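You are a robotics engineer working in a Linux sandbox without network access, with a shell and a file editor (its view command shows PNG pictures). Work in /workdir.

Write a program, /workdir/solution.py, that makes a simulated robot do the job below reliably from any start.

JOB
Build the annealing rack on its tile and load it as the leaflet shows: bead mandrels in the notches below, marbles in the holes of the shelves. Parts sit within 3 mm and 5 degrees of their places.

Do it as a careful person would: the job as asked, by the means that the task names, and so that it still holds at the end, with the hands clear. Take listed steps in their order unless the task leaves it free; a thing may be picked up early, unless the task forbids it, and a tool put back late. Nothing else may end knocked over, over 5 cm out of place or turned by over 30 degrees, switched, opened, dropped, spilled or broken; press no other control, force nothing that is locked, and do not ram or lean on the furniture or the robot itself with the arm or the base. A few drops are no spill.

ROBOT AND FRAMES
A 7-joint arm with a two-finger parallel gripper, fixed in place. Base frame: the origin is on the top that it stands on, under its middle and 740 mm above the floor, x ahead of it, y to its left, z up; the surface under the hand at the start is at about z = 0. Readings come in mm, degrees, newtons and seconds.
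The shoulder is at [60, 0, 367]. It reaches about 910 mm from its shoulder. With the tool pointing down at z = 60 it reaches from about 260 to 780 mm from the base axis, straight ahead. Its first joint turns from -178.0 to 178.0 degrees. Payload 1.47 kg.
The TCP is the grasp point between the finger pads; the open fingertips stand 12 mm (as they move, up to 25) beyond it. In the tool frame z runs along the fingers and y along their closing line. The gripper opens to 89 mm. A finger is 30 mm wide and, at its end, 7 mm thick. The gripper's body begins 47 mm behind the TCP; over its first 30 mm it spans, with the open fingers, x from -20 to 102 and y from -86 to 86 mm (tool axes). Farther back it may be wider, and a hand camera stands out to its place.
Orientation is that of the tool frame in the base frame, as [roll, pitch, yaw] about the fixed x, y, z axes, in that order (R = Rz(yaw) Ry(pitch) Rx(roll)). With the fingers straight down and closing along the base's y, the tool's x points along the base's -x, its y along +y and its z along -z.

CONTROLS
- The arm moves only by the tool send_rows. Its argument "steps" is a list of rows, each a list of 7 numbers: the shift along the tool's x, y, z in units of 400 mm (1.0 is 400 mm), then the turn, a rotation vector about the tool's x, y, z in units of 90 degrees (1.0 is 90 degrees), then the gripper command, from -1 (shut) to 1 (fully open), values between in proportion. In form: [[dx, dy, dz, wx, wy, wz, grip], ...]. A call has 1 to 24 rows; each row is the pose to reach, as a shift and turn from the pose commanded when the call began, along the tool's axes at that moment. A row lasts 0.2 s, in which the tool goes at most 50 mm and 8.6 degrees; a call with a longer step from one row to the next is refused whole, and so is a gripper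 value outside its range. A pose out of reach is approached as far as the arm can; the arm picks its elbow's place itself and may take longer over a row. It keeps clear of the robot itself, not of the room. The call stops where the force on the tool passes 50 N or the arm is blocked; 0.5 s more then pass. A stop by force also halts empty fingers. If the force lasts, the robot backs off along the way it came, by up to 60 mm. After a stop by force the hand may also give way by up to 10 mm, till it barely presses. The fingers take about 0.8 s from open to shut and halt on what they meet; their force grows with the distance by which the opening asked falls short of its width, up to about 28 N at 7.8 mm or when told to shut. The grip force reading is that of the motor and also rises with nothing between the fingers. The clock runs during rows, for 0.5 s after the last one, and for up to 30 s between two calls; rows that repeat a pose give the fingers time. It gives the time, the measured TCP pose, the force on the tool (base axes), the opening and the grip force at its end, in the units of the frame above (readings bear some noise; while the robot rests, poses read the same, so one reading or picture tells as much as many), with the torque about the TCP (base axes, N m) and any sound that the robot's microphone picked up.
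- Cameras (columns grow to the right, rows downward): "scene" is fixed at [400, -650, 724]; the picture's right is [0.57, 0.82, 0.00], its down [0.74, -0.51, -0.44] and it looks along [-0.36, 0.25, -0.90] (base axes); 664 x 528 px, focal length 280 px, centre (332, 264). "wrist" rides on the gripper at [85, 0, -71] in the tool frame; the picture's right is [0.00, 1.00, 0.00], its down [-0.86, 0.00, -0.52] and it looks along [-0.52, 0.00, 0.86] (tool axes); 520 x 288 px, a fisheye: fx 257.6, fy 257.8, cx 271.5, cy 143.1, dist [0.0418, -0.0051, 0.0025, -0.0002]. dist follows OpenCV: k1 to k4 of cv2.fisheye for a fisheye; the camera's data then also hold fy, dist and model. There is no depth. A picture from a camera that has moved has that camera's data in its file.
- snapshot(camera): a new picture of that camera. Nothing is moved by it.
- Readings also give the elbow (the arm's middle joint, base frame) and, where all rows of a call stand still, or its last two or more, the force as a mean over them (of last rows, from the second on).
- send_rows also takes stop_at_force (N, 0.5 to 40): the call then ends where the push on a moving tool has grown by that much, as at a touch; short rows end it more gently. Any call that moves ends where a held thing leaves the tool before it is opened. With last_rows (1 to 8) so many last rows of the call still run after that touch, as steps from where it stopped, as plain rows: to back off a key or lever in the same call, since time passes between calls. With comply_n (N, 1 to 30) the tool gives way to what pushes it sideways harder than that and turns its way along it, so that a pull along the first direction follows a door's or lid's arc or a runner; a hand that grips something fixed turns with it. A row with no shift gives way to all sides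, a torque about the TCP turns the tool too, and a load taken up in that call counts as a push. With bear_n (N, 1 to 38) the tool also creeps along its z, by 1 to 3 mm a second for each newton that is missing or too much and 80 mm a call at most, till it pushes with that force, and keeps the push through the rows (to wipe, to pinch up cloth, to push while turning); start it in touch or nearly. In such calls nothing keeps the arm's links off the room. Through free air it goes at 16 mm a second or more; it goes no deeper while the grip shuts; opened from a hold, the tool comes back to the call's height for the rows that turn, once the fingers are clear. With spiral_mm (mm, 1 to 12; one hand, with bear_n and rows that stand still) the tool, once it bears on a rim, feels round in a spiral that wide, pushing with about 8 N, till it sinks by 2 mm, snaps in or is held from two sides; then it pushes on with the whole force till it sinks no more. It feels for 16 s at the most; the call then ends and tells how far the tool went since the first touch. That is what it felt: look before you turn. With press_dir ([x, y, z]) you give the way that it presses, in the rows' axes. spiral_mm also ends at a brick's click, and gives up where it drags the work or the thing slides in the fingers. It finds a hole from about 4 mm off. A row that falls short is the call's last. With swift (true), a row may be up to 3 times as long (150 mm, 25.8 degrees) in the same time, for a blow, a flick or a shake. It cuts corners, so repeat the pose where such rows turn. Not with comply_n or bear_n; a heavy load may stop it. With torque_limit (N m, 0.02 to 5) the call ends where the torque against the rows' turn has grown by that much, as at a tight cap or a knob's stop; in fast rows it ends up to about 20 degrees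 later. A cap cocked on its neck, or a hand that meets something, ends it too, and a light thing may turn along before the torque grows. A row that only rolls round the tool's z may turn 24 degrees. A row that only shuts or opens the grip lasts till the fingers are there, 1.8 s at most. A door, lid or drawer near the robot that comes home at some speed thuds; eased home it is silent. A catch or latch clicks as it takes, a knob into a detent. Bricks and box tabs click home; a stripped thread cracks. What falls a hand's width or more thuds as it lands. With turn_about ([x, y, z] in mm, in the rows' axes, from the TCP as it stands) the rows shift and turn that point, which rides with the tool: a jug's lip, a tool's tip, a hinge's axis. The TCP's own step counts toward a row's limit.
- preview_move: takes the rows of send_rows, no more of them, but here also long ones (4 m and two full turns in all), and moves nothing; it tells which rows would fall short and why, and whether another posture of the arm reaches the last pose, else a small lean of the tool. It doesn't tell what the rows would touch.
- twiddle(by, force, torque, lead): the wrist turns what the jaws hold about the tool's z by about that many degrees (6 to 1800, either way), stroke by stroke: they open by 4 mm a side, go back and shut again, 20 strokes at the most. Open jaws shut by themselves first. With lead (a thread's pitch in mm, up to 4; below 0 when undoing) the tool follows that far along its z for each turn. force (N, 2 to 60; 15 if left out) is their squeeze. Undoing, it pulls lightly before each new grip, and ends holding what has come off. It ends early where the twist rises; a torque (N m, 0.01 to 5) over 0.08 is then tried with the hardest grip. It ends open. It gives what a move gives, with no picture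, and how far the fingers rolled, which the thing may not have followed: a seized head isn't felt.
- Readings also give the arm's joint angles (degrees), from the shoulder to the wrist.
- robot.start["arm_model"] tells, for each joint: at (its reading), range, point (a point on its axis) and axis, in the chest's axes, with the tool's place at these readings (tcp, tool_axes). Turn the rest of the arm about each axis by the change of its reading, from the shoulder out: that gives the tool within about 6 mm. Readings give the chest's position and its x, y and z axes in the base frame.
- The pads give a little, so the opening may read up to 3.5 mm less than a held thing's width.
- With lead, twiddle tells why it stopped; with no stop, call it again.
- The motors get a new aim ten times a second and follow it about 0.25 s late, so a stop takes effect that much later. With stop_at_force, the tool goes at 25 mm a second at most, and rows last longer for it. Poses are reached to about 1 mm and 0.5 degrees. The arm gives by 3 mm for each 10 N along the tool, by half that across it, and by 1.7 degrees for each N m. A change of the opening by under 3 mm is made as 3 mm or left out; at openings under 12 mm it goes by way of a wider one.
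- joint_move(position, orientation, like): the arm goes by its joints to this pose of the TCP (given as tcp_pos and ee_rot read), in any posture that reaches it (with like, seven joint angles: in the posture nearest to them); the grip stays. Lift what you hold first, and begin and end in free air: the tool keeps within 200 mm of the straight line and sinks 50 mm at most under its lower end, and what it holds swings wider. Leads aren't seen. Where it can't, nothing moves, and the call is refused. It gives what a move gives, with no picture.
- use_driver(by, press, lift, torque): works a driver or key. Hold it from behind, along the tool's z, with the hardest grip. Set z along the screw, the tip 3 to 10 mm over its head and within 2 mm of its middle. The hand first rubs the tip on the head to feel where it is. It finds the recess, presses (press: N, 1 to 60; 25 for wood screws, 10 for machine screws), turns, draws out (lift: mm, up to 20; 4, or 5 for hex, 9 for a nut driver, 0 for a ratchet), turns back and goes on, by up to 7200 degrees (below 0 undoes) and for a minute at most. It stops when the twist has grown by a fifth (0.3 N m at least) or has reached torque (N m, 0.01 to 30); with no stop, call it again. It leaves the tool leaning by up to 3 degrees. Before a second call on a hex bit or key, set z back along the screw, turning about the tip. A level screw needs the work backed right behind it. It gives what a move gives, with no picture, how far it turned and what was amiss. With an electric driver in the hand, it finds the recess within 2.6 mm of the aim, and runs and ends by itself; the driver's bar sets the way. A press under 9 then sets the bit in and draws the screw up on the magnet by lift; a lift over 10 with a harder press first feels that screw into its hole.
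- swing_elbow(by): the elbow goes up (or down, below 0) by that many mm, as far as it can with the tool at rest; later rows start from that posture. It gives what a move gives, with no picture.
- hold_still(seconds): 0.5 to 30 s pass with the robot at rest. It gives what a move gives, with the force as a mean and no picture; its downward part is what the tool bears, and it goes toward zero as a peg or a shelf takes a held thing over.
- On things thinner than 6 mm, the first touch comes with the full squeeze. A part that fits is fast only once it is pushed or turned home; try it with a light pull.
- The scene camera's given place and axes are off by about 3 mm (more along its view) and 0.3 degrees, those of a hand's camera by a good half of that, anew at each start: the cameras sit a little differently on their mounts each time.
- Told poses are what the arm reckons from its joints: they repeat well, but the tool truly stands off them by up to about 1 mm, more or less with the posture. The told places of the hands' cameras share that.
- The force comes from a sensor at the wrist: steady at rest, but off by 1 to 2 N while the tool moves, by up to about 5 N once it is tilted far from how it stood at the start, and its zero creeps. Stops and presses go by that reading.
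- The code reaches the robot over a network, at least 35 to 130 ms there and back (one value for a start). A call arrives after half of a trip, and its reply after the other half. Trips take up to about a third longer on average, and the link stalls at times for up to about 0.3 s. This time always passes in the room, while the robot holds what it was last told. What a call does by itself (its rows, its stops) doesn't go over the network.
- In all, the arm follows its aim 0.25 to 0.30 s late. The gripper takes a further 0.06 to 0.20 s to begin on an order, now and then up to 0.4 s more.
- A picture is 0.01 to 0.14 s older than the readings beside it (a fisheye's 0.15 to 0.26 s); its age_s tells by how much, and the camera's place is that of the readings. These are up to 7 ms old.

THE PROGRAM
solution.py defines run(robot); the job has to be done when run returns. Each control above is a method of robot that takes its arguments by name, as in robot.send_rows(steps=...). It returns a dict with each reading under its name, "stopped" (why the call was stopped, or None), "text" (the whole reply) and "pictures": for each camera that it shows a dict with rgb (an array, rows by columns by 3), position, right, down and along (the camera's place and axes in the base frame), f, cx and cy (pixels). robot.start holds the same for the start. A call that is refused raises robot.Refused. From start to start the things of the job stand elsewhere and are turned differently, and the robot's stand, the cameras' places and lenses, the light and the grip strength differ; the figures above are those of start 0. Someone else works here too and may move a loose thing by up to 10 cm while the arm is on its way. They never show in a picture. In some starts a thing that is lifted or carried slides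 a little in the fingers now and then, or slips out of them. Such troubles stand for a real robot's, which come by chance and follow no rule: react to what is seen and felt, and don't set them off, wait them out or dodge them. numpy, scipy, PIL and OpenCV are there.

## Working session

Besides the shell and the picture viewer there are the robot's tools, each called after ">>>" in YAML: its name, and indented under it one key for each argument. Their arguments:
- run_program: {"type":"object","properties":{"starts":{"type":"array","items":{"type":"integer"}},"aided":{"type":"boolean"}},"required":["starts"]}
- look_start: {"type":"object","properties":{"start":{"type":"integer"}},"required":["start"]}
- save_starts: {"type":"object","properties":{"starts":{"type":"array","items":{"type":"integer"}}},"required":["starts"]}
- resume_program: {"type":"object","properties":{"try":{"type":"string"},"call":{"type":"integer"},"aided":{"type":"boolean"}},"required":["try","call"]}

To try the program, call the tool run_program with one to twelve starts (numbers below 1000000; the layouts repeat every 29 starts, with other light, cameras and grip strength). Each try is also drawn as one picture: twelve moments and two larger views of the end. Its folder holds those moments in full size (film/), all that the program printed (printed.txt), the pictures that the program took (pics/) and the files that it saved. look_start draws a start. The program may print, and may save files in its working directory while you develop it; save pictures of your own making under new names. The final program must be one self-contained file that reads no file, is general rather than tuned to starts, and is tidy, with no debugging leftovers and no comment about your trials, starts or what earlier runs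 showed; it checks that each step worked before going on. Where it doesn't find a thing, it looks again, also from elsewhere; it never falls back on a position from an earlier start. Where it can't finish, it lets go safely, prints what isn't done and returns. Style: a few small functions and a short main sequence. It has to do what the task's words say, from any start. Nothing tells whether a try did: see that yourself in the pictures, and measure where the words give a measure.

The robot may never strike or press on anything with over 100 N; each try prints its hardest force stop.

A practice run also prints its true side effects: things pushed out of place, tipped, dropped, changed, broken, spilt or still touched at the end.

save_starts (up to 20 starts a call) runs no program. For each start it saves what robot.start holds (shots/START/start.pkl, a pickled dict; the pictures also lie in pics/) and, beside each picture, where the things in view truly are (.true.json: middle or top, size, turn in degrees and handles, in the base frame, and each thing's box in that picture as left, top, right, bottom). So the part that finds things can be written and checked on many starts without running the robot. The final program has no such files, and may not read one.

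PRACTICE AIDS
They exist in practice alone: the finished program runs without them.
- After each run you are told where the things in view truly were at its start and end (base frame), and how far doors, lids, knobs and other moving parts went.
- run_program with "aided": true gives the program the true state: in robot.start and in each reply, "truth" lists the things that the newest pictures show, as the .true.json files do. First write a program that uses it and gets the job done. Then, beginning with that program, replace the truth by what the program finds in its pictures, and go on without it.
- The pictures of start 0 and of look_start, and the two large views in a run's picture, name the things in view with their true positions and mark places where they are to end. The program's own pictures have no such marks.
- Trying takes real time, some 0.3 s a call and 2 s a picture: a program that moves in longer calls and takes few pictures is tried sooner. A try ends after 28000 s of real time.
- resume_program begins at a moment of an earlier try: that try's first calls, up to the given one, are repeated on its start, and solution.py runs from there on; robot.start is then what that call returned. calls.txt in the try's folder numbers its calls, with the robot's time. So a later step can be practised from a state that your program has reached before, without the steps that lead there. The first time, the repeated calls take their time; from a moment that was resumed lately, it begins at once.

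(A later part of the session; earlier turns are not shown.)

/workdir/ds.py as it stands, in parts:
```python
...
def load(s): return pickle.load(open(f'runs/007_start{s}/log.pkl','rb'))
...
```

>>> run_program:
  starts: [174,177,179,180,185,187]

```text
start 174: the program ran to its end; ended at 953 s after 584 calls; force stops 0; side effects: none; picture: runs/028_start174/film.png
truly, at the start (base frame, mm): notched mandrel rest middle [144.0, -307.0, 35.0], turned 90.0 degrees; narrow kiln shelf middle [82.0, -327.0, 32.0], turned 90.0 degrees; notched mandrel rest middle [576.0, -307.0, 35.0], turned 90.0 degrees; narrow kiln shelf middle [638.0, -327.0, 32.0], turned 90.0 degrees; kiln post middle [327.0, -151.0, 11.0], turned -171.0 degrees; sea swirl marble middle [194.0, -452.0, 37.0], turned 0.0 degrees; bead mandrel middle [290.0, -467.0, 33.0], turned 0.0 degrees; kiln post middle [385.0, -151.0, 16.0], turned 7.0 degrees; sea swirl marble middle [526.0, -452.0, 37.0], turned 0.0 degrees; bead mandrel middle [430.0, -467.0, 33.0], turned 0.0 degrees; kiln post middle [194.0, -222.0, 54.0], turned 0.0 degrees; sea swirl marble middle [194.0, -392.0, 37.0], turned 0.0 degrees; bead mandrel middle [290.0, -417.0, 33.0], turned 0.0 degrees; kiln post middle [564.0, -163.0, 11.0], turned -78.0 degrees; sea swirl marble middle [526.0, -392.0, 37.0], turned 0.0 degrees; bead mandrel middle [430.0, -417.0, 33.0], turned 0.0 degrees
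truly, at the end (base frame, mm): notched mandrel rest middle [360.0, -328.0, 37.0], turned -180.0 degrees; narrow kiln shelf middle [361.0, -327.0, 88.0], turned 180.0 degrees; notched mandrel rest middle [360.0, -247.0, 37.0], turned -180.0 degrees; narrow kiln shelf middle [361.0, -247.0, 88.0], turned -180.0 degrees; kiln post middle [270.0, -328.0, 56.0], turned 49.0 degrees; sea swirl marble middle [325.0, -327.0, 105.0], turned 14.0 degrees; bead mandrel middle [414.0, -288.0, 46.0], turned -90.0 degrees; kiln post middle [451.0, -248.0, 56.0], turned 169.0 degrees; sea swirl marble middle [325.0, -247.0, 105.0], turned 12.0 degrees; bead mandrel middle [341.0, -288.0, 46.0], turned -90.0 degrees; kiln post middle [270.0, -247.0, 56.0], turned 59.0 degrees; sea swirl marble middle [397.0, -327.0, 105.0], turned 42.0 degrees; bead mandrel middle [377.0, -288.0, 46.0], turned -90.0 degrees; kiln post middle [452.0, -327.0, 56.0], turned 138.0 degrees; sea swirl marble middle [397.0, -247.0, 105.0], turned -1.0 degrees; bead mandrel middle [305.0, -287.0, 46.0], turned -90.0 degrees
The rack is built and loaded.

start 177: the program ran to its end; ended at 916 s after 561 calls; force stops 0; side effects: none; picture: runs/028_start177/film.png
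truly, at the start (base frame, mm): notched mandrel rest middle [610.0, -176.0, 35.0], turned -135.0 degrees; narrow kiln shelf middle [668.0, -206.0, 32.0], turned -135.0 degrees; notched mandrel rest middle [350.0, 38.0, 29.0], turned 44.0 degrees; narrow kiln shelf middle [275.0, 187.0, 32.0], turned -135.0 degrees; kiln post middle [339.0, -67.0, 50.0], turned 115.0 degrees; sea swirl marble middle [677.0, -38.0, 37.0], turned 135.0 degrees; bead mandrel middle [620.0, 41.0, 33.0], turned 135.0 degrees; kiln post middle [235.0, 52.0, 50.0], turned 147.0 degrees; sea swirl marble middle [443.0, 197.0, 37.0], turned 135.0 degrees; bead mandrel middle [521.0, 140.0, 33.0], turned 135.0 degrees; kiln post middle [531.0, -238.0, 50.0], turned -66.0 degrees; sea swirl marble middle [635.0, -80.0, 37.0], turned 135.0 degrees; bead mandrel middle [585.0, 5.0, 33.0], turned 135.0 degrees; kiln post middle [341.0, 97.0, 28.0], turned 40.0 degrees; sea swirl marble middle [400.0, 154.0, 37.0], turned 135.0 degrees; bead mandrel middle [486.0, 104.0, 33.0], turned 135.0 degrees
truly, at the end (base frame, mm): narrow kiln shelf middle [416.0, -66.0, 88.0], turned 135.0 degrees; notched mandrel rest middle [473.0, -9.0, 37.0], turned -45.0 degrees; narrow kiln shelf middle [473.0, -10.0, 88.0], turned 135.0 degrees; kiln post middle [351.0, -2.0, 56.0], turned 83.0 degrees; sea swirl marble middle [442.0, -91.0, 105.0], turned 120.0 degrees; bead mandrel middle [457.0, -50.0, 46.0], turned -135.0 degrees; kiln post middle [408.0, 55.0, 56.0], turned 82.0 degrees; sea swirl marble middle [391.0, -40.0, 105.0], turned 107.0 degrees; bead mandrel middle [406.0, 1.0, 46.0], turned -135.0 degrees; kiln post middle [480.0, -130.0, 56.0], turned -82.0 degrees; sea swirl marble middle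 [499.0, -35.0, 105.0], turned 136.0 degrees; bead mandrel middle [483.0, -76.0, 46.0], turned -135.0 degrees; kiln post middle [537.0, -73.0, 56.0], turned -94.0 degrees; sea swirl marble middle [448.0, 16.0, 105.0], turned 90.0 degrees; bead mandrel middle [432.0, -25.0, 46.0], turned -135.0 degrees; rack tile middle [444.0, -38.0, 22.0], turned 135.0 degrees
The rack is built and loaded.

start 179: the program ran to its end; ended at 1002 s after 587 calls; force stops 0; side effects: none; picture: runs/028_start179/film.png
truly, at the start (base frame, mm): notched mandrel rest middle [646.0, -282.0, 35.0], turned -135.0 degrees; narrow kiln shelf middle [704.0, -312.0, 32.0], turned -135.0 degrees; notched mandrel rest middle [563.0, 122.0, 6.0], turned -41.0 degrees; narrow kiln shelf middle [310.0, 81.0, 32.0], turned -135.0 degrees; kiln post middle [346.0, -221.0, 11.0], turned 131.0 degrees; sea swirl marble middle [713.0, -144.0, 37.0], turned 135.0 degrees; bead mandrel middle [656.0, -65.0, 33.0], turned 135.0 degrees; kiln post middle [422.0, -292.0, 11.0], turned -46.0 degrees; sea swirl marble middle [478.0, 91.0, 37.0], turned 135.0 degrees; bead mandrel middle [556.0, 33.0, 33.0], turned 135.0 degrees; kiln post middle [350.0, -81.0, 50.0], turned -79.0 degrees; sea swirl marble middle [670.0, -186.0, 37.0], turned 135.0 degrees; bead mandrel middle [620.0, -101.0, 33.0], turned 135.0 degrees; kiln post middle [467.0, 164.0, 50.0], turned -138.0 degrees; sea swirl marble middle [436.0, 48.0, 37.0], turned 135.0 degrees; bead mandrel middle [521.0, -2.0, 33.0], turned 135.0 degrees
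truly, at the end (base frame, mm): notched mandrel rest middle [451.0, -172.0, 37.0], turned 135.0 degrees; narrow kiln shelf middle [452.0, -172.0, 88.0], turned 135.0 degrees; notched mandrel rest middle [508.0, -115.0, 37.0], turned -45.0 degrees; narrow kiln shelf middle [508.0, -115.0, 88.0], turned 135.0 degrees; kiln post middle [443.0, -50.0, 56.0], turned -52.0 degrees; sea swirl marble middle [427.0, -146.0, 105.0], turned 134.0 degrees; bead mandrel middle [492.0, -157.0, 46.0], turned -135.0 degrees; kiln post middle [571.0, -180.0, 56.0], turned 105.0 degrees; sea swirl marble middle [533.0, -141.0, 105.0], turned 106.0 degrees; bead mandrel middle [441.0, -105.0, 46.0], turned -135.0 degrees; kiln post middle [387.0, -107.0, 56.0], turned -124.0 degrees; sea swirl marble middle [477.0, -197.0, 105.0], turned 118.0 degrees; bead mandrel middle [518.0, -182.0, 46.0], turned -135.0 degrees; kiln post middle [515.0, -237.0, 56.0], turned 162.0 degrees; sea swirl marble middle [482.0, -90.0, 105.0], turned 133.0 degrees; bead mandrel middle [467.0, -131.0, 46.0], turned -135.0 degrees
The rack is built and loaded.

start 180: the program ran to its end; ended at 822 s after 519 calls; force stops 0; side effects: none; picture: runs/028_start180/film.png
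truly, at the start (base frame, mm): notched mandrel rest middle [257.0, -706.0, 35.0], turned 180.0 degrees; narrow kiln shelf middle [277.0, -768.0, 32.0], turned 180.0 degrees; notched mandrel rest middle [257.0, -274.0, 35.0], turned 180.0 degrees; narrow kiln shelf middle [277.0, -212.0, 32.0], turned 180.0 degrees; kiln post middle [278.0, -652.0, 50.0], turned 118.0 degrees; sea swirl marble middle [402.0, -656.0, 37.0], turned 90.0 degrees; bead mandrel middle [417.0, -560.0, 33.0], turned 90.0 degrees; kiln post middle [276.0, -344.0, 50.0], turned -98.0 degrees; sea swirl marble middle [402.0, -324.0, 37.0], turned 90.0 degrees; bead mandrel middle [417.0, -420.0, 33.0], turned 90.0 degrees; kiln post middle [100.0, -586.0, 11.0], turned -105.0 degrees; sea swirl marble middle [342.0, -656.0, 37.0], turned 90.0 degrees; bead mandrel middle [367.0, -560.0, 33.0], turned 90.0 degrees; kiln post middle [90.0, -236.0, 11.0], turned 90.0 degrees; sea swirl marble middle [342.0, -324.0, 37.0], turned 90.0 degrees; bead mandrel middle [367.0, -420.0, 33.0], turned 90.0 degrees
truly, at the end (base frame, mm): notched mandrel rest middle [277.0, -491.0, 37.0], turned 90.0 degrees; narrow kiln shelf middle [278.0, -491.0, 88.0], turned 90.0 degrees; narrow kiln shelf middle [198.0, -491.0, 88.0], turned 90.0 degrees; kiln post middle [197.0, -400.0, 56.0], turned 88.0 degrees; sea swirl marble middle [278.0, -455.0, 105.0], turned 151.0 degrees; bead mandrel middle [237.0, -509.0, 46.0], turned -180.0 degrees; kiln post middle [197.0, -582.0, 56.0], turned -144.0 degrees; sea swirl marble middle [198.0, -527.0, 105.0], turned 58.0 degrees; bead mandrel middle [237.0, -436.0, 46.0], turned -180.0 degrees; kiln post middle [277.0, -582.0, 56.0], turned -89.0 degrees;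 sea swirl marble middle [278.0, -527.0, 105.0], turned 60.0 degrees; bead mandrel middle [237.0, -545.0, 46.0], turned 180.0 degrees; kiln post middle [277.0, -400.0, 56.0], turned 161.0 degrees; sea swirl marble middle [197.0, -455.0, 105.0], turned 106.0 degrees; bead mandrel middle [238.0, -474.0, 46.0], turned -180.0 degrees; rack tile middle [237.0, -490.0, 22.0], turned 90.0 degrees
The rack is built and loaded.

start 185: the program ran to its end; ended at 829 s after 507 calls; force stops 0; side effects: none; picture: runs/028_start185/film.png
truly, at the start (base frame, mm): notched mandrel rest middle [755.0, -41.0, 32.0], turned 140.0 degrees; narrow kiln shelf middle [774.0, -312.0, 32.0], turned -135.0 degrees; notched mandrel rest middle [411.0, 23.0, 35.0], turned -135.0 degrees; narrow kiln shelf middle [381.0, 81.0, 32.0], turned -135.0 degrees; kiln post middle [684.0, -249.0, 50.0], turned 14.0 degrees; sea swirl marble middle [784.0, -144.0, 37.0], turned 135.0 degrees; bead mandrel middle [726.0, -65.0, 33.0], turned 135.0 degrees; kiln post middle [456.0, -42.0, 50.0], turned 78.0 degrees; sea swirl marble middle [549.0, 91.0, 37.0], turned 135.0 degrees; bead mandrel middle [627.0, 33.0, 33.0], turned 135.0 degrees; kiln post middle [735.0, -263.0, 53.0], turned 83.0 degrees; sea swirl marble middle [741.0, -186.0, 37.0], turned 135.0 degrees; bead mandrel middle [691.0, -101.0, 33.0], turned 135.0 degrees; kiln post middle [383.0, -169.0, 11.0], turned -43.0 degrees; sea swirl marble middle [506.0, 48.0, 37.0], turned 135.0 degrees; bead mandrel middle [592.0, -2.0, 33.0], turned 135.0 degrees
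truly, at the end (base frame, mm): narrow kiln shelf middle [579.0, -116.0, 88.0], turned 135.0 degrees; notched mandrel rest middle [579.0, -115.0, 37.0], turned 135.0 degrees; narrow kiln shelf middle [522.0, -172.0, 88.0], turned 135.0 degrees; kiln post middle [586.0, -236.0, 56.0], turned -15.0 degrees; sea swirl marble middle [553.0, -90.0, 105.0], turned -164.0 degrees; bead mandrel middle [564.0, -157.0, 46.0], turned -135.0 degrees; kiln post middle [458.0, -107.0, 56.0], turned 33.0 degrees; sea swirl marble middle [496.0, -146.0, 105.0], turned 105.0 degrees; bead mandrel middle [512.0, -105.0, 46.0], turned -135.0 degrees; kiln post middle [643.0, -180.0, 56.0], turned 82.0 degrees; sea swirl marble middle [547.0, -197.0, 105.0], turned 137.0 degrees; bead mandrel middle [589.0, -182.0, 46.0], turned -135.0 degrees; kiln post middle [514.0, -51.0, 56.0], turned -64.0 degrees; sea swirl marble middle [605.0, -141.0, 105.0], turned 151.0 degrees; bead mandrel middle [538.0, -131.0, 46.0], turned -135.0 degrees; rack tile middle [550.0, -143.0, 22.0], turned 135.0 degrees
Setback: the fingers met something at the post
The rack is built and loaded.

start 187: the program ran to its end; ended at 876 s after 537 calls; force stops 0; side effects: none; picture: runs/028_start187/film.png
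truly, at the start (base frame, mm): notched mandrel rest middle [798.0, -188.0, 32.0], turned 108.0 degrees; narrow kiln shelf middle [704.0, -312.0, 32.0], turned -135.0 degrees; notched mandrel rest middle [340.0, 23.0, 35.0], turned -135.0 degrees; narrow kiln shelf middle [310.0, 81.0, 32.0], turned -135.0 degrees; kiln post middle [314.0, -184.0, 11.0], turned 139.0 degrees; sea swirl marble middle [713.0, -144.0, 37.0], turned 135.0 degrees; bead mandrel middle [656.0, -65.0, 33.0], turned 135.0 degrees; kiln post middle [294.0, -117.0, 36.0], turned -43.0 degrees; sea swirl marble middle [478.0, 91.0, 37.0], turned 135.0 degrees; bead mandrel middle [556.0, 33.0, 33.0], turned 135.0 degrees; kiln post middle [600.0, -134.0, 50.0], turned -129.0 degrees; sea swirl marble middle [670.0, -186.0, 37.0], turned 135.0 degrees; bead mandrel middle [620.0, -101.0, 33.0], turned 135.0 degrees; kiln post middle [197.0, -69.0, 11.0], turned -47.0 degrees; sea swirl marble middle [436.0, 48.0, 37.0], turned 135.0 degrees; bead mandrel middle [521.0, -2.0, 33.0], turned 135.0 degrees
truly, at the end (base frame, mm): notched mandrel rest middle [508.0, -115.0, 37.0], turned 135.0 degrees; narrow kiln shelf middle [451.0, -171.0, 88.0], turned 135.0 degrees; narrow kiln shelf middle [508.0, -114.0, 88.0], turned 135.0 degrees; kiln post middle [572.0, -179.0, 56.0], turned -78.0 degrees; sea swirl marble middle [426.0, -146.0, 105.0], turned 134.0 degrees; bead mandrel middle [467.0, -131.0, 46.0], turned -135.0 degrees; kiln post middle [386.0, -107.0, 56.0], turned -57.0 degrees; sea swirl marble middle [533.0, -140.0, 105.0], turned 106.0 degrees; bead mandrel middle [493.0, -156.0, 46.0], turned -135.0 degrees; kiln post middle [515.0, -236.0, 56.0], turned -158.0 degrees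; sea swirl marble middle [477.0, -197.0, 105.0], turned 136.0 degrees; bead mandrel middle [442.0, -105.0, 46.0], turned -135.0 degrees; kiln post middle [443.0, -50.0, 56.0], turned 101.0 degrees; sea swirl marble middle [482.0, -89.0, 105.0], turned 150.0 degrees; bead mandrel middle [518.0, -181.0, 46.0], turned -135.0 degrees; rack tile middle [479.0, -143.0, 22.0], turned 135.0 degrees
The rack is built and loaded.
```

```bash
cd /workdir && cmp solution.py v/solution_028.py && echo same; ls runs | tail -8; ls runs/028_start185; cat runs/028_start185/printed.txt; head -5 runs/028_start185/calls.txt; ls runs/028_start185/pics | head; ls runs/028_start185/film
```

```text
same
027_start153
027_start157
028_start174
028_start177
028_start179
028_start180
028_start185
028_start187
calls.txt
film
film.png
pics
printed.txt
solution.py
Setback: the fingers met something at the post
The rack is built and loaded.
1 1.4 s send_rows
2 2.4 s hold_still
3 2.5 s snapshot
4 3.6 s hold_still
5 3.6 s snapshot
000_scene.json
000_scene.png
000_wrist.json
000_wrist.png
003_scene.json
003_scene.png
005_wrist.json
005_wrist.png
009_wrist.json
009_wrist.png
00_0s.png
01_25s.png
02_92s.png
03_116s.png
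04_147s.png
05_209s.png
06_261s.png
07_362s.png
08_462s.png
09_573s.png
10_785s.png
11_829s.png
```

View /workdir/runs/028_start185/film.png

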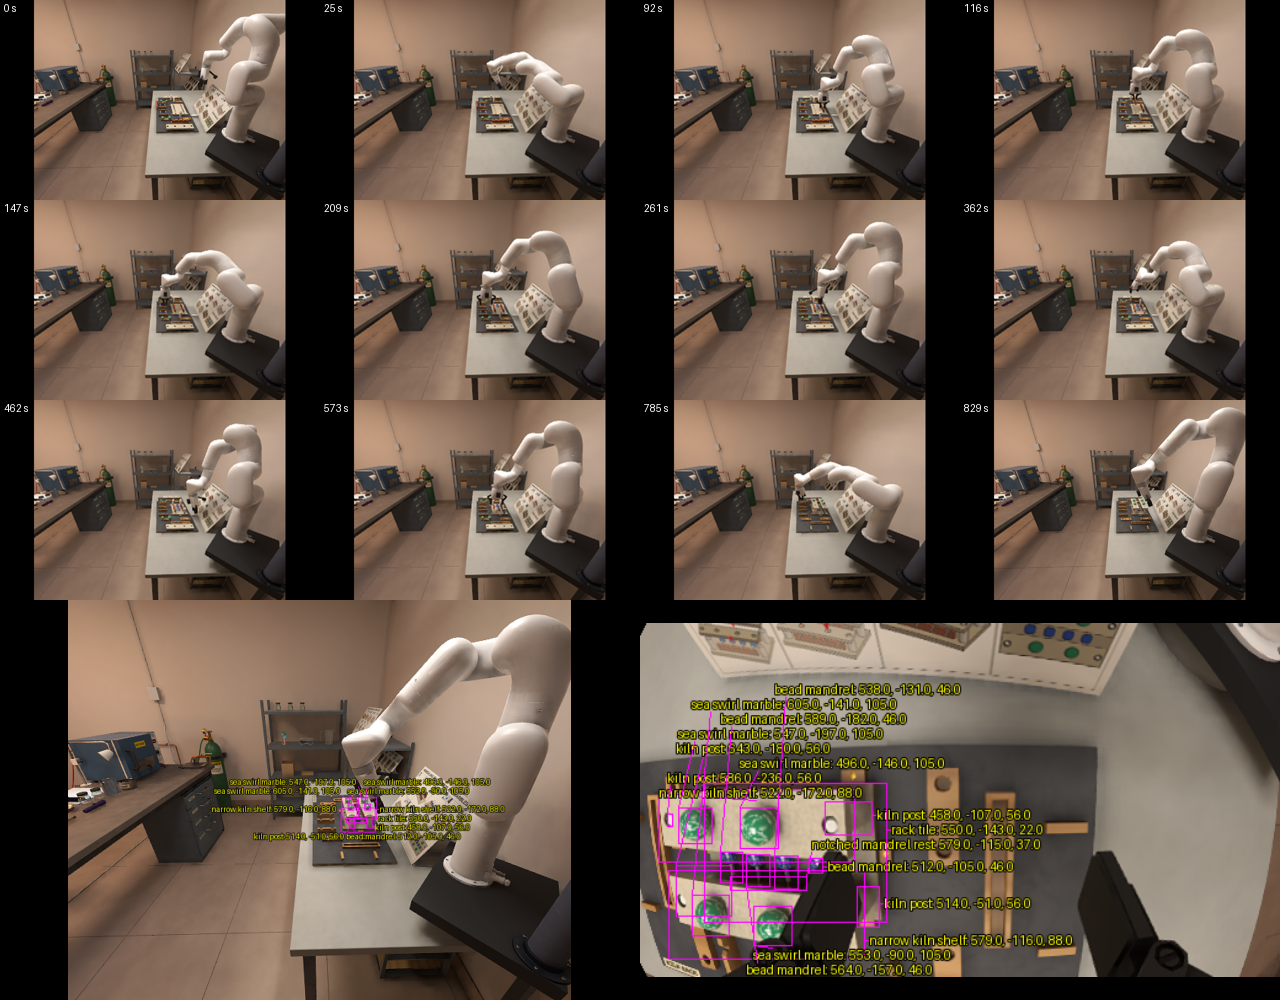

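```bash
cd /workdir && cat > chk.py <<'EOF'
"""Checks end truths (typed in from run_program's replies) against the rack's places."""
import sys, numpy as np
GOALS = dict(r=[(0, y, 37) for y in (40, -40)], s=[(0, y, 88) for y in (40, -40)],
             p=[(x, y, 56) for x in (91, -91) for y in (40, -40)], m=[(x, 0, 46) for x in (-54, -18, 18, 54)],
             b=[(x, y, 105.3) for x in (36, -36) for y in (40, -40)])
for line in open(sys.argv[1]):
    if not line.strip(): continue
    head, homes, rest = line.split("|")
    name, yaw = head.split(); yaw = float(yaw); a = np.radians(yaw)
    R = np.array([[np.cos(a), -np.sin(a)], [np.sin(a), np.cos(a)]])
    origin = np.array(homes.split(), float).reshape(4, 2).mean(0) - R @ (0, -135)   # the marbles' holders
    items = [i.split() for i in rest.split(";")]
    tile = [i for i in items if i[0] == "t"]
    if tile: origin = np.array(tile[0][1:3], float)
    worst, turn, used = {}, 0, set()
    for k, *v in items:
        if k == "t": continue
        v = np.array(v, float); p = np.r_[(v[:2] - origin) @ R, v[2]]
        d = np.linalg.norm(np.array(GOALS[k]) - p, axis=1); used.add((k, d.argmin()))
        worst[k] = max(worst.get(k, 0), round(float(d.min()), 1))
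        if k in "rsm": turn = max(turn, abs((v[3] - yaw - 90 * (k == "m") + 90) % 180 - 90))
    print(name, "tile told" if tile else "tile from holders", "places", len(used), "worst mm", worst, "turn", turn)
EOF
cat > v/end028.txt <<'EOF'
174 0 | 194 -452 526 -452 194 -392 526 -392 | r 360 -328 37 -180; s 361 -327 88 180; r 360 -247 37 -180; s 361 -247 88 -180; p 270 -328 56; b 325 -327 105; m 414 -288 46 -90; p 451 -248 56; b 325 -247 105; m 341 -288 46 -90; p 270 -247 56; b 397 -327 105; m 377 -288 46 -90; p 452 -327 56; b 397 -247 105; m 305 -287 46 -90
177 135 | 677 -38 443 197 635 -80 400 154 | s 416 -66 88 135; r 473 -9 37 -45; s 473 -10 88 135; p 351 -2 56; b 442 -91 105; m 457 -50 46 -135; p 408 55 56; b 391 -40 105; m 406 1 46 -135; p 480 -130 56; b 499 -35 105; m 483 -76 46 -135; p 537 -73 56; b 448 16 105; m 432 -25 46 -135; t 444 -38
179 135 | 713 -144 478 91 670 -186 436 48 | r 451 -172 37 135; s 452 -172 88 135; r 508 -115 37 -45; s 508 -115 88 135; p 443 -50 56; b 427 -146 105; m 492 -157 46 -135; p 571 -180 56; b 533 -141 105; m 441 -105 46 -135; p 387 -107 56; b 477 -197 105; m 518 -182 46 -135; p 515 -237 56; b 482 -90 105; m 467 -131 46 -135
180 90 | 402 -656 402 -324 342 -656 342 -324 | r 277 -491 37 90; s 278 -491 88 90; s 198 -491 88 90; p 197 -400 56; b 278 -455 105; m 237 -509 46 -180; p 197 -582 56; b 198 -527 105; m 237 -436 46 -180; p 277 -582 56; b 278 -527 105; m 237 -545 46 180; p 277 -400 56; b 197 -455 105; m 238 -474 46 -180; t 237 -490
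185 135 | 784 -144 549 91 741 -186 506 48 | s 579 -116 88 135; r 579 -115 37 135; s 522 -172 88 135; p 586 -236 56; b 553 -90 105; m 564 -157 46 -135; p 458 -107 56; b 496 -146 105; m 512 -105 46 -135; p 643 -180 56; b 547 -197 105; m 589 -182 46 -135; p 514 -51 56; b 605 -141 105; m 538 -131 46 -135; t 550 -143
187 135 | 713 -144 478 91 670 -186 436 48 | r 508 -115 37 135; s 451 -171 88 135; s 508 -114 88 135; p 572 -179 56; b 426 -146 105; m 467 -131 46 -135; p 386 -107 56; b 533 -140 105; m 493 -156 46 -135; p 515 -236 56; b 477 -197 105; m 442 -105 46 -135; p 443 -50 56; b 482 -89 105; m 518 -181 46 -135; t 479 -143
EOF
python chk.py v/end028.txt
```

```text
174 tile from holders places 16 worst mm {'r': 1.0, 's': 1.0, 'p': 1.4, 'b': 1.0, 'm': 1.4} turn 0
177 tile told places 15 worst mm {'s': 0.8, 'r': 1.0, 'p': 1.1, 'b': 1.3, 'm': 0.8} turn 0
179 tile from holders places 16 worst mm {'r': 0.9, 's': 1.6, 'p': 1.2, 'b': 2.0, 'm': 1.2} turn 0
180 tile told places 15 worst mm {'r': 1.0, 's': 1.4, 'p': 1.0, 'b': 1.4, 'm': 2.2} turn 0
185 tile told places 15 worst mm {'s': 1.5, 'r': 0.8, 'p': 1.0, 'b': 1.5, 'm': 1.8} turn 0
187 tile told places 15 worst mm {'r': 0.8, 's': 1.0, 'p': 0.4, 'b': 0.9, 'm': 1.3} turn 0
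```

>>> run_program:
  starts: [188,190,199,202,194,181]

```text
start 188: the program ran to its end; ended at 851 s after 539 calls; force stops 0; side effects: none; picture: runs/029_start188/film.png
truly, at the start (base frame, mm): notched mandrel rest middle [716.0, -282.0, 35.0], turned -135.0 degrees; narrow kiln shelf middle [774.0, -312.0, 32.0], turned -135.0 degrees; notched mandrel rest middle [411.0, 23.0, 35.0], turned -135.0 degrees; narrow kiln shelf middle [381.0, 81.0, 32.0], turned -135.0 degrees; kiln post middle [804.0, -191.0, 50.0], turned 40.0 degrees; sea swirl marble middle [784.0, -144.0, 37.0], turned 135.0 degrees; bead mandrel middle [726.0, -65.0, 33.0], turned 135.0 degrees; kiln post middle [514.0, -361.0, 11.0], turned -131.0 degrees; sea swirl marble middle [549.0, 91.0, 37.0], turned 135.0 degrees; bead mandrel middle [627.0, 33.0, 33.0], turned 135.0 degrees; kiln post middle [859.0, -184.0, 50.0], turned -169.0 degrees; sea swirl marble middle [741.0, -186.0, 37.0], turned 135.0 degrees; bead mandrel middle [691.0, -101.0, 33.0], turned 135.0 degrees; kiln post middle [322.0, -108.0, 11.0], turned 120.0 degrees; sea swirl marble middle [506.0, 48.0, 37.0], turned 135.0 degrees; bead mandrel middle [592.0, -2.0, 33.0], turned 135.0 degrees
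truly, at the end (base frame, mm): notched mandrel rest middle [579.0, -116.0, 37.0], turned 135.0 degrees; narrow kiln shelf middle [579.0, -115.0, 88.0], turned 135.0 degrees; notched mandrel rest middle [522.0, -172.0, 37.0], turned 135.0 degrees; narrow kiln shelf middle [523.0, -171.0, 88.0], turned 135.0 degrees; kiln post middle [587.0, -236.0, 56.0], turned 11.0 degrees; sea swirl marble middle [554.0, -90.0, 105.0], turned -165.0 degrees; bead mandrel middle [564.0, -156.0, 46.0], turned -135.0 degrees; kiln post middle [643.0, -180.0, 56.0], turned -139.0 degrees; sea swirl marble middle [497.0, -146.0, 105.0], turned 104.0 degrees; bead mandrel middle [513.0, -106.0, 46.0], turned -135.0 degrees; kiln post middle [458.0, -108.0, 56.0], turned 131.0 degrees; sea swirl marble middle [548.0, -197.0, 105.0], turned 131.0 degrees; bead mandrel middle [590.0, -182.0, 46.0], turned -135.0 degrees; kiln post middle [514.0, -51.0, 56.0], turned -44.0 degrees; sea swirl marble middle [605.0, -141.0, 105.0], turned 149.0 degrees; bead mandrel middle [539.0, -131.0, 46.0], turned -135.0 degrees
The rack is built and loaded.

start 190: the program ran to its end; ended at 839 s after 489 calls; force stops 0; side effects: none; picture: runs/029_start190/film.png
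truly, at the start (base frame, mm): notched mandrel rest middle [257.0, -606.0, 35.0], turned 180.0 degrees; narrow kiln shelf middle [277.0, -668.0, 32.0], turned 180.0 degrees; notched mandrel rest middle [257.0, -174.0, 35.0], turned 180.0 degrees; narrow kiln shelf middle [277.0, -112.0, 32.0], turned 180.0 degrees; kiln post middle [147.0, -618.0, 50.0], turned -80.0 degrees; sea swirl marble middle [402.0, -556.0, 37.0], turned 90.0 degrees; bead mandrel middle [417.0, -460.0, 33.0], turned 90.0 degrees; kiln post middle [455.0, -404.0, 50.0], turned 83.0 degrees; sea swirl marble middle [402.0, -224.0, 37.0], turned 90.0 degrees; bead mandrel middle [417.0, -320.0, 33.0], turned 90.0 degrees; kiln post middle [414.0, -635.0, 50.0], turned -13.0 degrees; sea swirl marble middle [342.0, -556.0, 37.0], turned 90.0 degrees; bead mandrel middle [367.0, -460.0, 33.0], turned 90.0 degrees; kiln post middle [77.0, -167.0, 11.0], turned -82.0 degrees; sea swirl marble middle [342.0, -224.0, 37.0], turned 90.0 degrees; bead mandrel middle [367.0, -320.0, 33.0], turned 90.0 degrees
truly, at the end (base frame, mm): narrow kiln shelf middle [197.0, -391.0, 88.0], turned 90.0 degrees; notched mandrel rest middle [277.0, -391.0, 37.0], turned 90.0 degrees; narrow kiln shelf middle [278.0, -391.0, 88.0], turned 90.0 degrees; kiln post middle [197.0, -481.0, 56.0], turned -97.0 degrees; sea swirl marble middle [278.0, -427.0, 105.0], turned 89.0 degrees; bead mandrel middle [238.0, -409.0, 46.0], turned 180.0 degrees; kiln post middle [197.0, -300.0, 56.0], turned 36.0 degrees; sea swirl marble middle [197.0, -355.0, 105.0], turned 61.0 degrees; bead mandrel middle [237.0, -336.0, 46.0], turned 180.0 degrees; kiln post middle [277.0, -481.0, 56.0], turned -42.0 degrees; sea swirl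 marble middle [197.0, -427.0, 105.0], turned 90.0 degrees; bead mandrel middle [237.0, -445.0, 46.0], turned 180.0 degrees; kiln post middle [277.0, -300.0, 56.0], turned 56.0 degrees; sea swirl marble middle [278.0, -355.0, 105.0], turned 45.0 degrees; bead mandrel middle [237.0, -373.0, 46.0], turned -180.0 degrees; rack tile middle [237.0, -390.0, 22.0], turned 90.0 degrees
Setback: there was no room to grip the post
The rack is built and loaded.

start 199: the program ran to its end; ended at 914 s after 551 calls; force stops 0; side effects: none; picture: runs/029_start199/film.png
truly, at the start (base frame, mm): notched mandrel rest middle [307.0, -656.0, 35.0], turned 180.0 degrees; narrow kiln shelf middle [327.0, -718.0, 32.0], turned 180.0 degrees; notched mandrel rest middle [307.0, -224.0, 35.0], turned 180.0 degrees; narrow kiln shelf middle [327.0, -162.0, 32.0], turned 180.0 degrees; kiln post middle [144.0, -665.0, 11.0], turned -138.0 degrees; sea swirl marble middle [452.0, -606.0, 37.0], turned 90.0 degrees; bead mandrel middle [467.0, -510.0, 33.0], turned 90.0 degrees; kiln post middle [192.0, -235.0, 50.0], turned 57.0 degrees; sea swirl marble middle [452.0, -274.0, 37.0], turned 90.0 degrees; bead mandrel middle [467.0, -370.0, 33.0], turned 90.0 degrees; kiln post middle [144.0, -364.0, 11.0], turned 90.0 degrees; sea swirl marble middle [392.0, -606.0, 37.0], turned 90.0 degrees; bead mandrel middle [417.0, -510.0, 33.0], turned 90.0 degrees; kiln post middle [313.0, -309.0, 50.0], turned -3.0 degrees; sea swirl marble middle [392.0, -274.0, 37.0], turned 90.0 degrees; bead mandrel middle [417.0, -370.0, 33.0], turned 90.0 degrees
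truly, at the end (base frame, mm): notched mandrel rest middle [247.0, -441.0, 37.0], turned 90.0 degrees; narrow kiln shelf middle [327.0, -441.0, 88.0], turned 90.0 degrees; notched mandrel rest middle [327.0, -441.0, 37.0], turned 90.0 degrees; narrow kiln shelf middle [247.0, -441.0, 88.0], turned 90.0 degrees; kiln post middle [327.0, -350.0, 56.0], turned 108.0 degrees; sea swirl marble middle [327.0, -405.0, 105.0], turned -179.0 degrees; bead mandrel middle [287.0, -459.0, 46.0], turned 180.0 degrees; kiln post middle [246.0, -349.0, 56.0], turned 12.0 degrees; sea swirl marble middle [248.0, -477.0, 105.0], turned 59.0 degrees; bead mandrel middle [287.0, -387.0, 46.0], turned 180.0 degrees; kiln post middle [327.0, -532.0, 56.0], turned -56.0 degrees; sea swirl marble middle [247.0, -405.0, 105.0], turned 89.0 degrees; bead mandrel middle [287.0, -496.0, 46.0], turned -180.0 degrees; kiln post middle [247.0, -531.0, 56.0], turned -49.0 degrees; sea swirl marble middle [327.0, -477.0, 105.0], turned 90.0 degrees; bead mandrel middle [287.0, -424.0, 46.0], turned -180.0 degrees
The rack is built and loaded.

start 202: the program ran to its end; ended at 680 s after 450 calls; force stops 0; side effects: none; picture: runs/029_start202/film.png
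truly, at the start (base frame, mm): notched mandrel rest middle [257.0, -606.0, 35.0], turned 180.0 degrees; narrow kiln shelf middle [277.0, -668.0, 32.0], turned 180.0 degrees; notched mandrel rest middle [257.0, -174.0, 35.0], turned 180.0 degrees; narrow kiln shelf middle [277.0, -112.0, 32.0], turned 180.0 degrees; kiln post middle [453.0, -333.0, 50.0], turned 9.0 degrees; sea swirl marble middle [402.0, -556.0, 37.0], turned 90.0 degrees; bead mandrel middle [417.0, -460.0, 33.0], turned 90.0 degrees; kiln post middle [290.0, -246.0, 50.0], turned 35.0 degrees; sea swirl marble middle [402.0, -224.0, 37.0], turned 90.0 degrees; bead mandrel middle [417.0, -320.0, 33.0], turned 90.0 degrees; kiln post middle [147.0, -538.0, 50.0], turned 171.0 degrees; sea swirl marble middle [342.0, -556.0, 37.0], turned 90.0 degrees; bead mandrel middle [367.0, -460.0, 33.0], turned 90.0 degrees; kiln post middle [145.0, -196.0, 50.0], turned -146.0 degrees; sea swirl marble middle [342.0, -224.0, 37.0], turned 90.0 degrees; bead mandrel middle [367.0, -320.0, 33.0], turned 90.0 degrees
truly, at the end (base frame, mm): narrow kiln shelf middle [197.0, -391.0, 88.0], turned 90.0 degrees; notched mandrel rest middle [277.0, -391.0, 37.0], turned 90.0 degrees; narrow kiln shelf middle [278.0, -390.0, 88.0], turned 90.0 degrees; kiln post middle [197.0, -300.0, 56.0], turned -54.0 degrees; sea swirl marble middle [278.0, -426.0, 105.0], turned 91.0 degrees; bead mandrel middle [238.0, -409.0, 46.0], turned 180.0 degrees; kiln post middle [277.0, -481.0, 56.0], turned -10.0 degrees; sea swirl marble middle [197.0, -355.0, 105.0], turned 59.0 degrees; bead mandrel middle [236.0, -336.0, 46.0], turned -180.0 degrees; kiln post middle [197.0, -481.0, 56.0], turned 155.0 degrees; sea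 swirl marble middle [197.0, -427.0, 105.0], turned 91.0 degrees; bead mandrel middle [238.0, -445.0, 46.0], turned -180.0 degrees; kiln post middle [277.0, -299.0, 56.0], turned -176.0 degrees; sea swirl marble middle [278.0, -354.0, 105.0], turned 49.0 degrees; bead mandrel middle [238.0, -373.0, 46.0], turned -180.0 degrees; rack tile middle [237.0, -390.0, 22.0], turned 90.0 degrees
The rack is built and loaded.

start 194: the program ran to its end; ended at 820 s after 502 calls; force stops 0; side effects: none; picture: runs/029_start194/film.png
truly, at the start (base frame, mm): notched mandrel rest middle [257.0, -706.0, 35.0], turned 180.0 degrees; narrow kiln shelf middle [277.0, -768.0, 32.0], turned 180.0 degrees; notched mandrel rest middle [257.0, -274.0, 35.0], turned 180.0 degrees; narrow kiln shelf middle [277.0, -212.0, 32.0], turned 180.0 degrees; kiln post middle [263.0, -336.0, 50.0], turned -69.0 degrees; sea swirl marble middle [402.0, -656.0, 37.0], turned 90.0 degrees; bead mandrel middle [417.0, -560.0, 33.0], turned 90.0 degrees; kiln post middle [94.0, -284.0, 11.0], turned -88.0 degrees; sea swirl marble middle [402.0, -324.0, 37.0], turned 90.0 degrees; bead mandrel middle [417.0, -420.0, 33.0], turned 90.0 degrees; kiln post middle [99.0, -579.0, 11.0], turned 89.0 degrees; sea swirl marble middle [342.0, -656.0, 37.0], turned 90.0 degrees; bead mandrel middle [367.0, -560.0, 33.0], turned 90.0 degrees; kiln post middle [328.0, -399.0, 50.0], turned -99.0 degrees; sea swirl marble middle [342.0, -324.0, 37.0], turned 90.0 degrees; bead mandrel middle [367.0, -420.0, 33.0], turned 90.0 degrees
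truly, at the end (base frame, mm): notched mandrel rest middle [276.0, -491.0, 37.0], turned 90.0 degrees; narrow kiln shelf middle [277.0, -491.0, 88.0], turned 90.0 degrees; narrow kiln shelf middle [197.0, -491.0, 88.0], turned 90.0 degrees; kiln post middle [197.0, -400.0, 56.0], turned -114.0 degrees; sea swirl marble middle [277.0, -455.0, 105.0], turned 150.0 degrees; bead mandrel middle [237.0, -510.0, 46.0], turned -180.0 degrees; kiln post middle [277.0, -582.0, 56.0], turned 49.0 degrees; sea swirl marble middle [197.0, -527.0, 105.0], turned 58.0 degrees; bead mandrel middle [236.0, -474.0, 46.0], turned -180.0 degrees; kiln post middle [276.0, -400.0, 56.0], turned 139.0 degrees; sea swirl marble middle [277.0, -527.0, 105.0], turned 122.0 degrees; bead mandrel middle [237.0, -546.0, 46.0], turned -180.0 degrees; kiln post middle [197.0, -582.0, 56.0], turned -146.0 degrees; sea swirl marble middle [197.0, -455.0, 105.0], turned 106.0 degrees; bead mandrel middle [237.0, -437.0, 46.0], turned -180.0 degrees; rack tile middle [237.0, -490.0, 22.0], turned 90.0 degrees
The rack is built and loaded.

start 181: the program ran to its end; ended at 663 s after 451 calls; force stops 0; side effects: none; picture: runs/029_start181/film.png
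truly, at the start (base frame, mm): notched mandrel rest middle [430.0, -177.0, 18.0], turned 136.0 degrees; narrow kiln shelf middle [704.0, -241.0, 32.0], turned -135.0 degrees; notched mandrel rest middle [340.0, 94.0, 35.0], turned -135.0 degrees; narrow kiln shelf middle [310.0, 152.0, 32.0], turned -135.0 degrees; kiln post middle [755.0, -48.0, 50.0], turned 104.0 degrees; sea swirl marble middle [713.0, -73.0, 37.0], turned 135.0 degrees; bead mandrel middle [655.0, 5.0, 33.0], turned 135.0 degrees; kiln post middle [407.0, 82.0, 50.0], turned -107.0 degrees; sea swirl marble middle [478.0, 161.0, 37.0], turned 135.0 degrees; bead mandrel middle [556.0, 104.0, 33.0], turned 135.0 degrees; kiln post middle [739.0, -116.0, 50.0], turned -146.0 degrees; sea swirl marble middle [670.0, -116.0, 37.0], turned 135.0 degrees; bead mandrel middle [620.0, -30.0, 33.0], turned 135.0 degrees; kiln post middle [315.0, -1.0, 54.0], turned 135.0 degrees; sea swirl marble middle [436.0, 119.0, 37.0], turned 135.0 degrees; bead mandrel middle [521.0, 69.0, 33.0], turned 135.0 degrees
truly, at the end (base frame, mm): notched mandrel rest middle [451.0, -102.0, 37.0], turned 135.0 degrees; narrow kiln shelf middle [450.0, -101.0, 88.0], turned 135.0 degrees; notched mandrel rest middle [508.0, -45.0, 37.0], turned 135.0 degrees; narrow kiln shelf middle [507.0, -45.0, 88.0], turned 135.0 degrees; kiln post middle [515.0, -166.0, 56.0], turned 58.0 degrees; sea swirl marble middle [533.0, -70.0, 105.0], turned 119.0 degrees; bead mandrel middle [492.0, -86.0, 46.0], turned -135.0 degrees; kiln post middle [387.0, -37.0, 56.0], turned -167.0 degrees; sea swirl marble middle [476.0, -126.0, 105.0], turned 108.0 degrees; bead mandrel middle [440.0, -35.0, 46.0], turned -135.0 degrees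; kiln post middle [571.0, -109.0, 56.0], turned -175.0 degrees; sea swirl marble middle [425.0, -76.0, 105.0], turned 134.0 degrees; bead mandrel middle [518.0, -111.0, 46.0], turned -135.0 degrees; kiln post middle [443.0, 20.0, 56.0], turned 92.0 degrees; sea swirl marble middle [482.0, -19.0, 105.0], turned 88.0 degrees; bead mandrel middle [467.0, -62.0, 46.0], turned -135.0 degrees
The rack is built and loaded.
```

```bash
cd /workdir && cat > v/end029.txt <<'EOF'
188 135 | 784 -144 549 91 741 -186 506 48 | r 579 -116 37 135; s 579 -115 88 135; r 522 -172 37 135; s 523 -171 88 135; p 587 -236 56; b 554 -90 105; m 564 -156 46 -135; p 643 -180 56; b 497 -146 105; m 513 -106 46 -135; p 458 -108 56; b 548 -197 105; m 590 -182 46 -135; p 514 -51 56; b 605 -141 105; m 539 -131 46 -135
190 90 | 402 -556 402 -224 342 -556 342 -224 | s 197 -391 88 90; r 277 -391 37 90; s 278 -391 88 90; p 197 -481 56; b 278 -427 105; m 238 -409 46 180; p 197 -300 56; b 197 -355 105; m 237 -336 46 180; p 277 -481 56; b 197 -427 105; m 237 -445 46 180; p 277 -300 56; b 278 -355 105; m 237 -373 46 -180; t 237 -390
199 90 | 452 -606 452 -274 392 -606 392 -274 | r 247 -441 37 90; s 327 -441 88 90; r 327 -441 37 90; s 247 -441 88 90; p 327 -350 56; b 327 -405 105; m 287 -459 46 180; p 246 -349 56; b 248 -477 105; m 287 -387 46 180; p 327 -532 56; b 247 -405 105; m 287 -496 46 -180; p 247 -531 56; b 327 -477 105; m 287 -424 46 -180
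202 90 | 402 -556 402 -224 342 -556 342 -224 | s 197 -391 88 90; r 277 -391 37 90; s 278 -390 88 90; p 197 -300 56; b 278 -426 105; m 238 -409 46 180; p 277 -481 56; b 197 -355 105; m 236 -336 46 -180; p 197 -481 56; b 197 -427 105; m 238 -445 46 -180; p 277 -299 56; b 278 -354 105; m 238 -373 46 -180; t 237 -390
194 90 | 402 -656 402 -324 342 -656 342 -324 | r 276 -491 37 90; s 277 -491 88 90; s 197 -491 88 90; p 197 -400 56; b 277 -455 105; m 237 -510 46 -180; p 277 -582 56; b 197 -527 105; m 236 -474 46 -180; p 276 -400 56; b 277 -527 105; m 237 -546 46 -180; p 197 -582 56; b 197 -455 105; m 237 -437 46 -180; t 237 -490
181 135 | 713 -73 478 161 670 -116 436 119 | r 451 -102 37 135; s 450 -101 88 135; r 508 -45 37 135; s 507 -45 88 135; p 515 -166 56; b 533 -70 105; m 492 -86 46 -135; p 387 -37 56; b 476 -126 105; m 440 -35 46 -135; p 571 -109 56; b 425 -76 105; m 518 -111 46 -135; p 443 20 56; b 482 -19 105; m 467 -62 46 -135
EOF
python chk.py v/end029.txt
cmp solution.py runs/029_start181/solution.py && cmp solution.py runs/028_start174/solution.py && echo "same program in all twelve"
ls runs/029_start181/pics | tail -16; cat runs/029_start181/pics/$(ls runs/029_start181/pics | grep json | tail -1); for d in runs/028_* runs/029_*; do echo $d $(ls $d/pics/*.png | wc -l); done
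```

```text
188 tile from holders places 16 worst mm {'r': 1.6, 's': 1.8, 'p': 1.4, 'b': 1.9, 'm': 2.4} turn 0
190 tile told places 15 worst mm {'s': 1.4, 'r': 1.0, 'p': 1.0, 'b': 1.4, 'm': 1.4} turn 0
199 tile from holders places 16 worst mm {'r': 1.0, 's': 1.0, 'p': 1.0, 'b': 1.4, 'm': 2.0} turn 0
202 tile told places 15 worst mm {'s': 1.0, 'r': 1.0, 'p': 1.0, 'b': 1.0, 'm': 1.4} turn 0
194 tile told places 15 worst mm {'r': 1.4, 's': 1.0, 'p': 1.4, 'b': 1.0, 'm': 2.2} turn 0
181 tile from holders places 16 worst mm {'r': 1.1, 's': 0.6, 'p': 0.9, 'b': 0.6, 'm': 2.2} turn 0
same program in all twelve
468_wrist.json
468_wrist.png
478_wrist.json
478_wrist.png
481_wrist.json
481_wrist.png
484_wrist.json
484_wrist.png
487_wrist.json
487_wrist.png
490_wrist.json
490_wrist.png
493_wrist.json
493_wrist.png
496_wrist.json
496_wrist.png
{"position": [288.3, 4.2, 300.4], "right": [-0.7074, 0.7068, 0.0021], "down": [0.7032, 0.7034, 0.1039], "along": [0.0719, 0.075, -0.9946], "f": 257.6, "cx": 271.5, "cy": 143.1, "fy": 257.8, "dist": [0.0418, -0.0051, 0.0025, -0.0002], "model": "fisheye", "age_s": 0.224}runs/028_start174 85
runs/028_start177 83
runs/028_start179 86
runs/028_start180 76
runs/028_start185 84
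runs/028_start187 82
runs/029_start181 70
runs/029_start188 79
runs/029_start190 80
runs/029_start194 76
runs/029_start199 82
runs/029_start202 71
```

```bash
cd /workdir && python - <<'EOF'
import glob, cv2, numpy as np
tiles=[]
for d in sorted(glob.glob('runs/028_*'))+sorted(glob.glob('runs/029_*')):
    p=sorted(glob.glob(d+'/pics/*_wrist.png'))[-2]
    im=cv2.imread(p)
    cv2.putText(im,d[-3:],(8,24),cv2.FONT_HERSHEY_SIMPLEX,0.8,(0,255,255),2)
    tiles.append(im)
cv2.imwrite('v/ends12.png',np.vstack([np.hstack(tiles[i:i+3]) for i in range(0,12,3)]))
EOF
```

```text
(no output)
```

View /workdir/v/ends12.png

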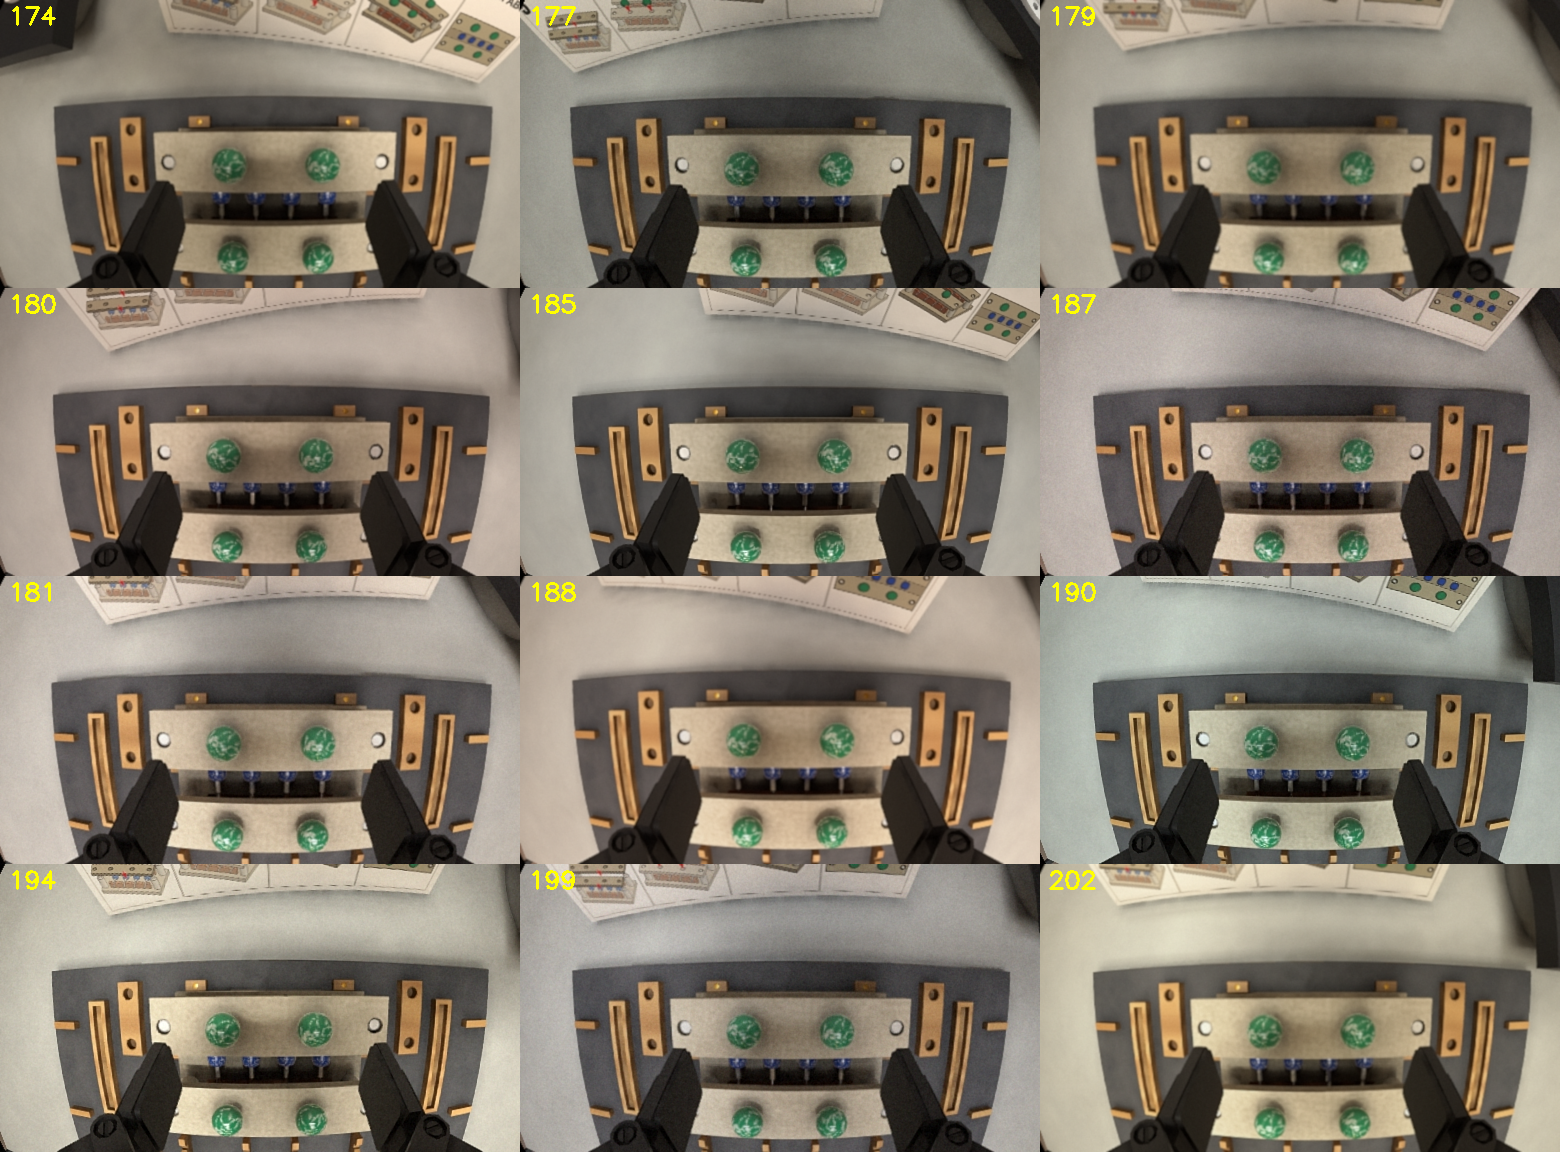

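```bash
cd /workdir && python - <<'EOF'
import glob, json, cv2, numpy as np
tiles=[]
for d in sorted(glob.glob('runs/028_*'))+sorted(glob.glob('runs/029_*')):
    ps=sorted(glob.glob(d+'/pics/*_wrist.png'))
    pos=[np.array(json.load(open(p[:-3]+'json'))['position']) for p in ps]
    same=[p for p,q in zip(ps,pos) if np.linalg.norm(q-pos[-2])<4]
    im=cv2.resize(cv2.imread(same[-2])[110:288,130:410],None,fx=1.8,fy=1.8,interpolation=cv2.INTER_CUBIC)
    cv2.putText(im,d[-3:],(8,24),cv2.FONT_HERSHEY_SIMPLEX,0.8,(0,255,255),2)
    tiles.append(im)
cv2.imwrite('v/pre12.png',np.vstack([np.hstack(tiles[i:i+3]) for i in range(0,12,3)]))
EOF
cmp solution.py v/solution_028.py && echo "final file unchanged"; grep -c -E "open\(|pickle|truth|resume" solution.py
```

```text
final file unchanged
0
```

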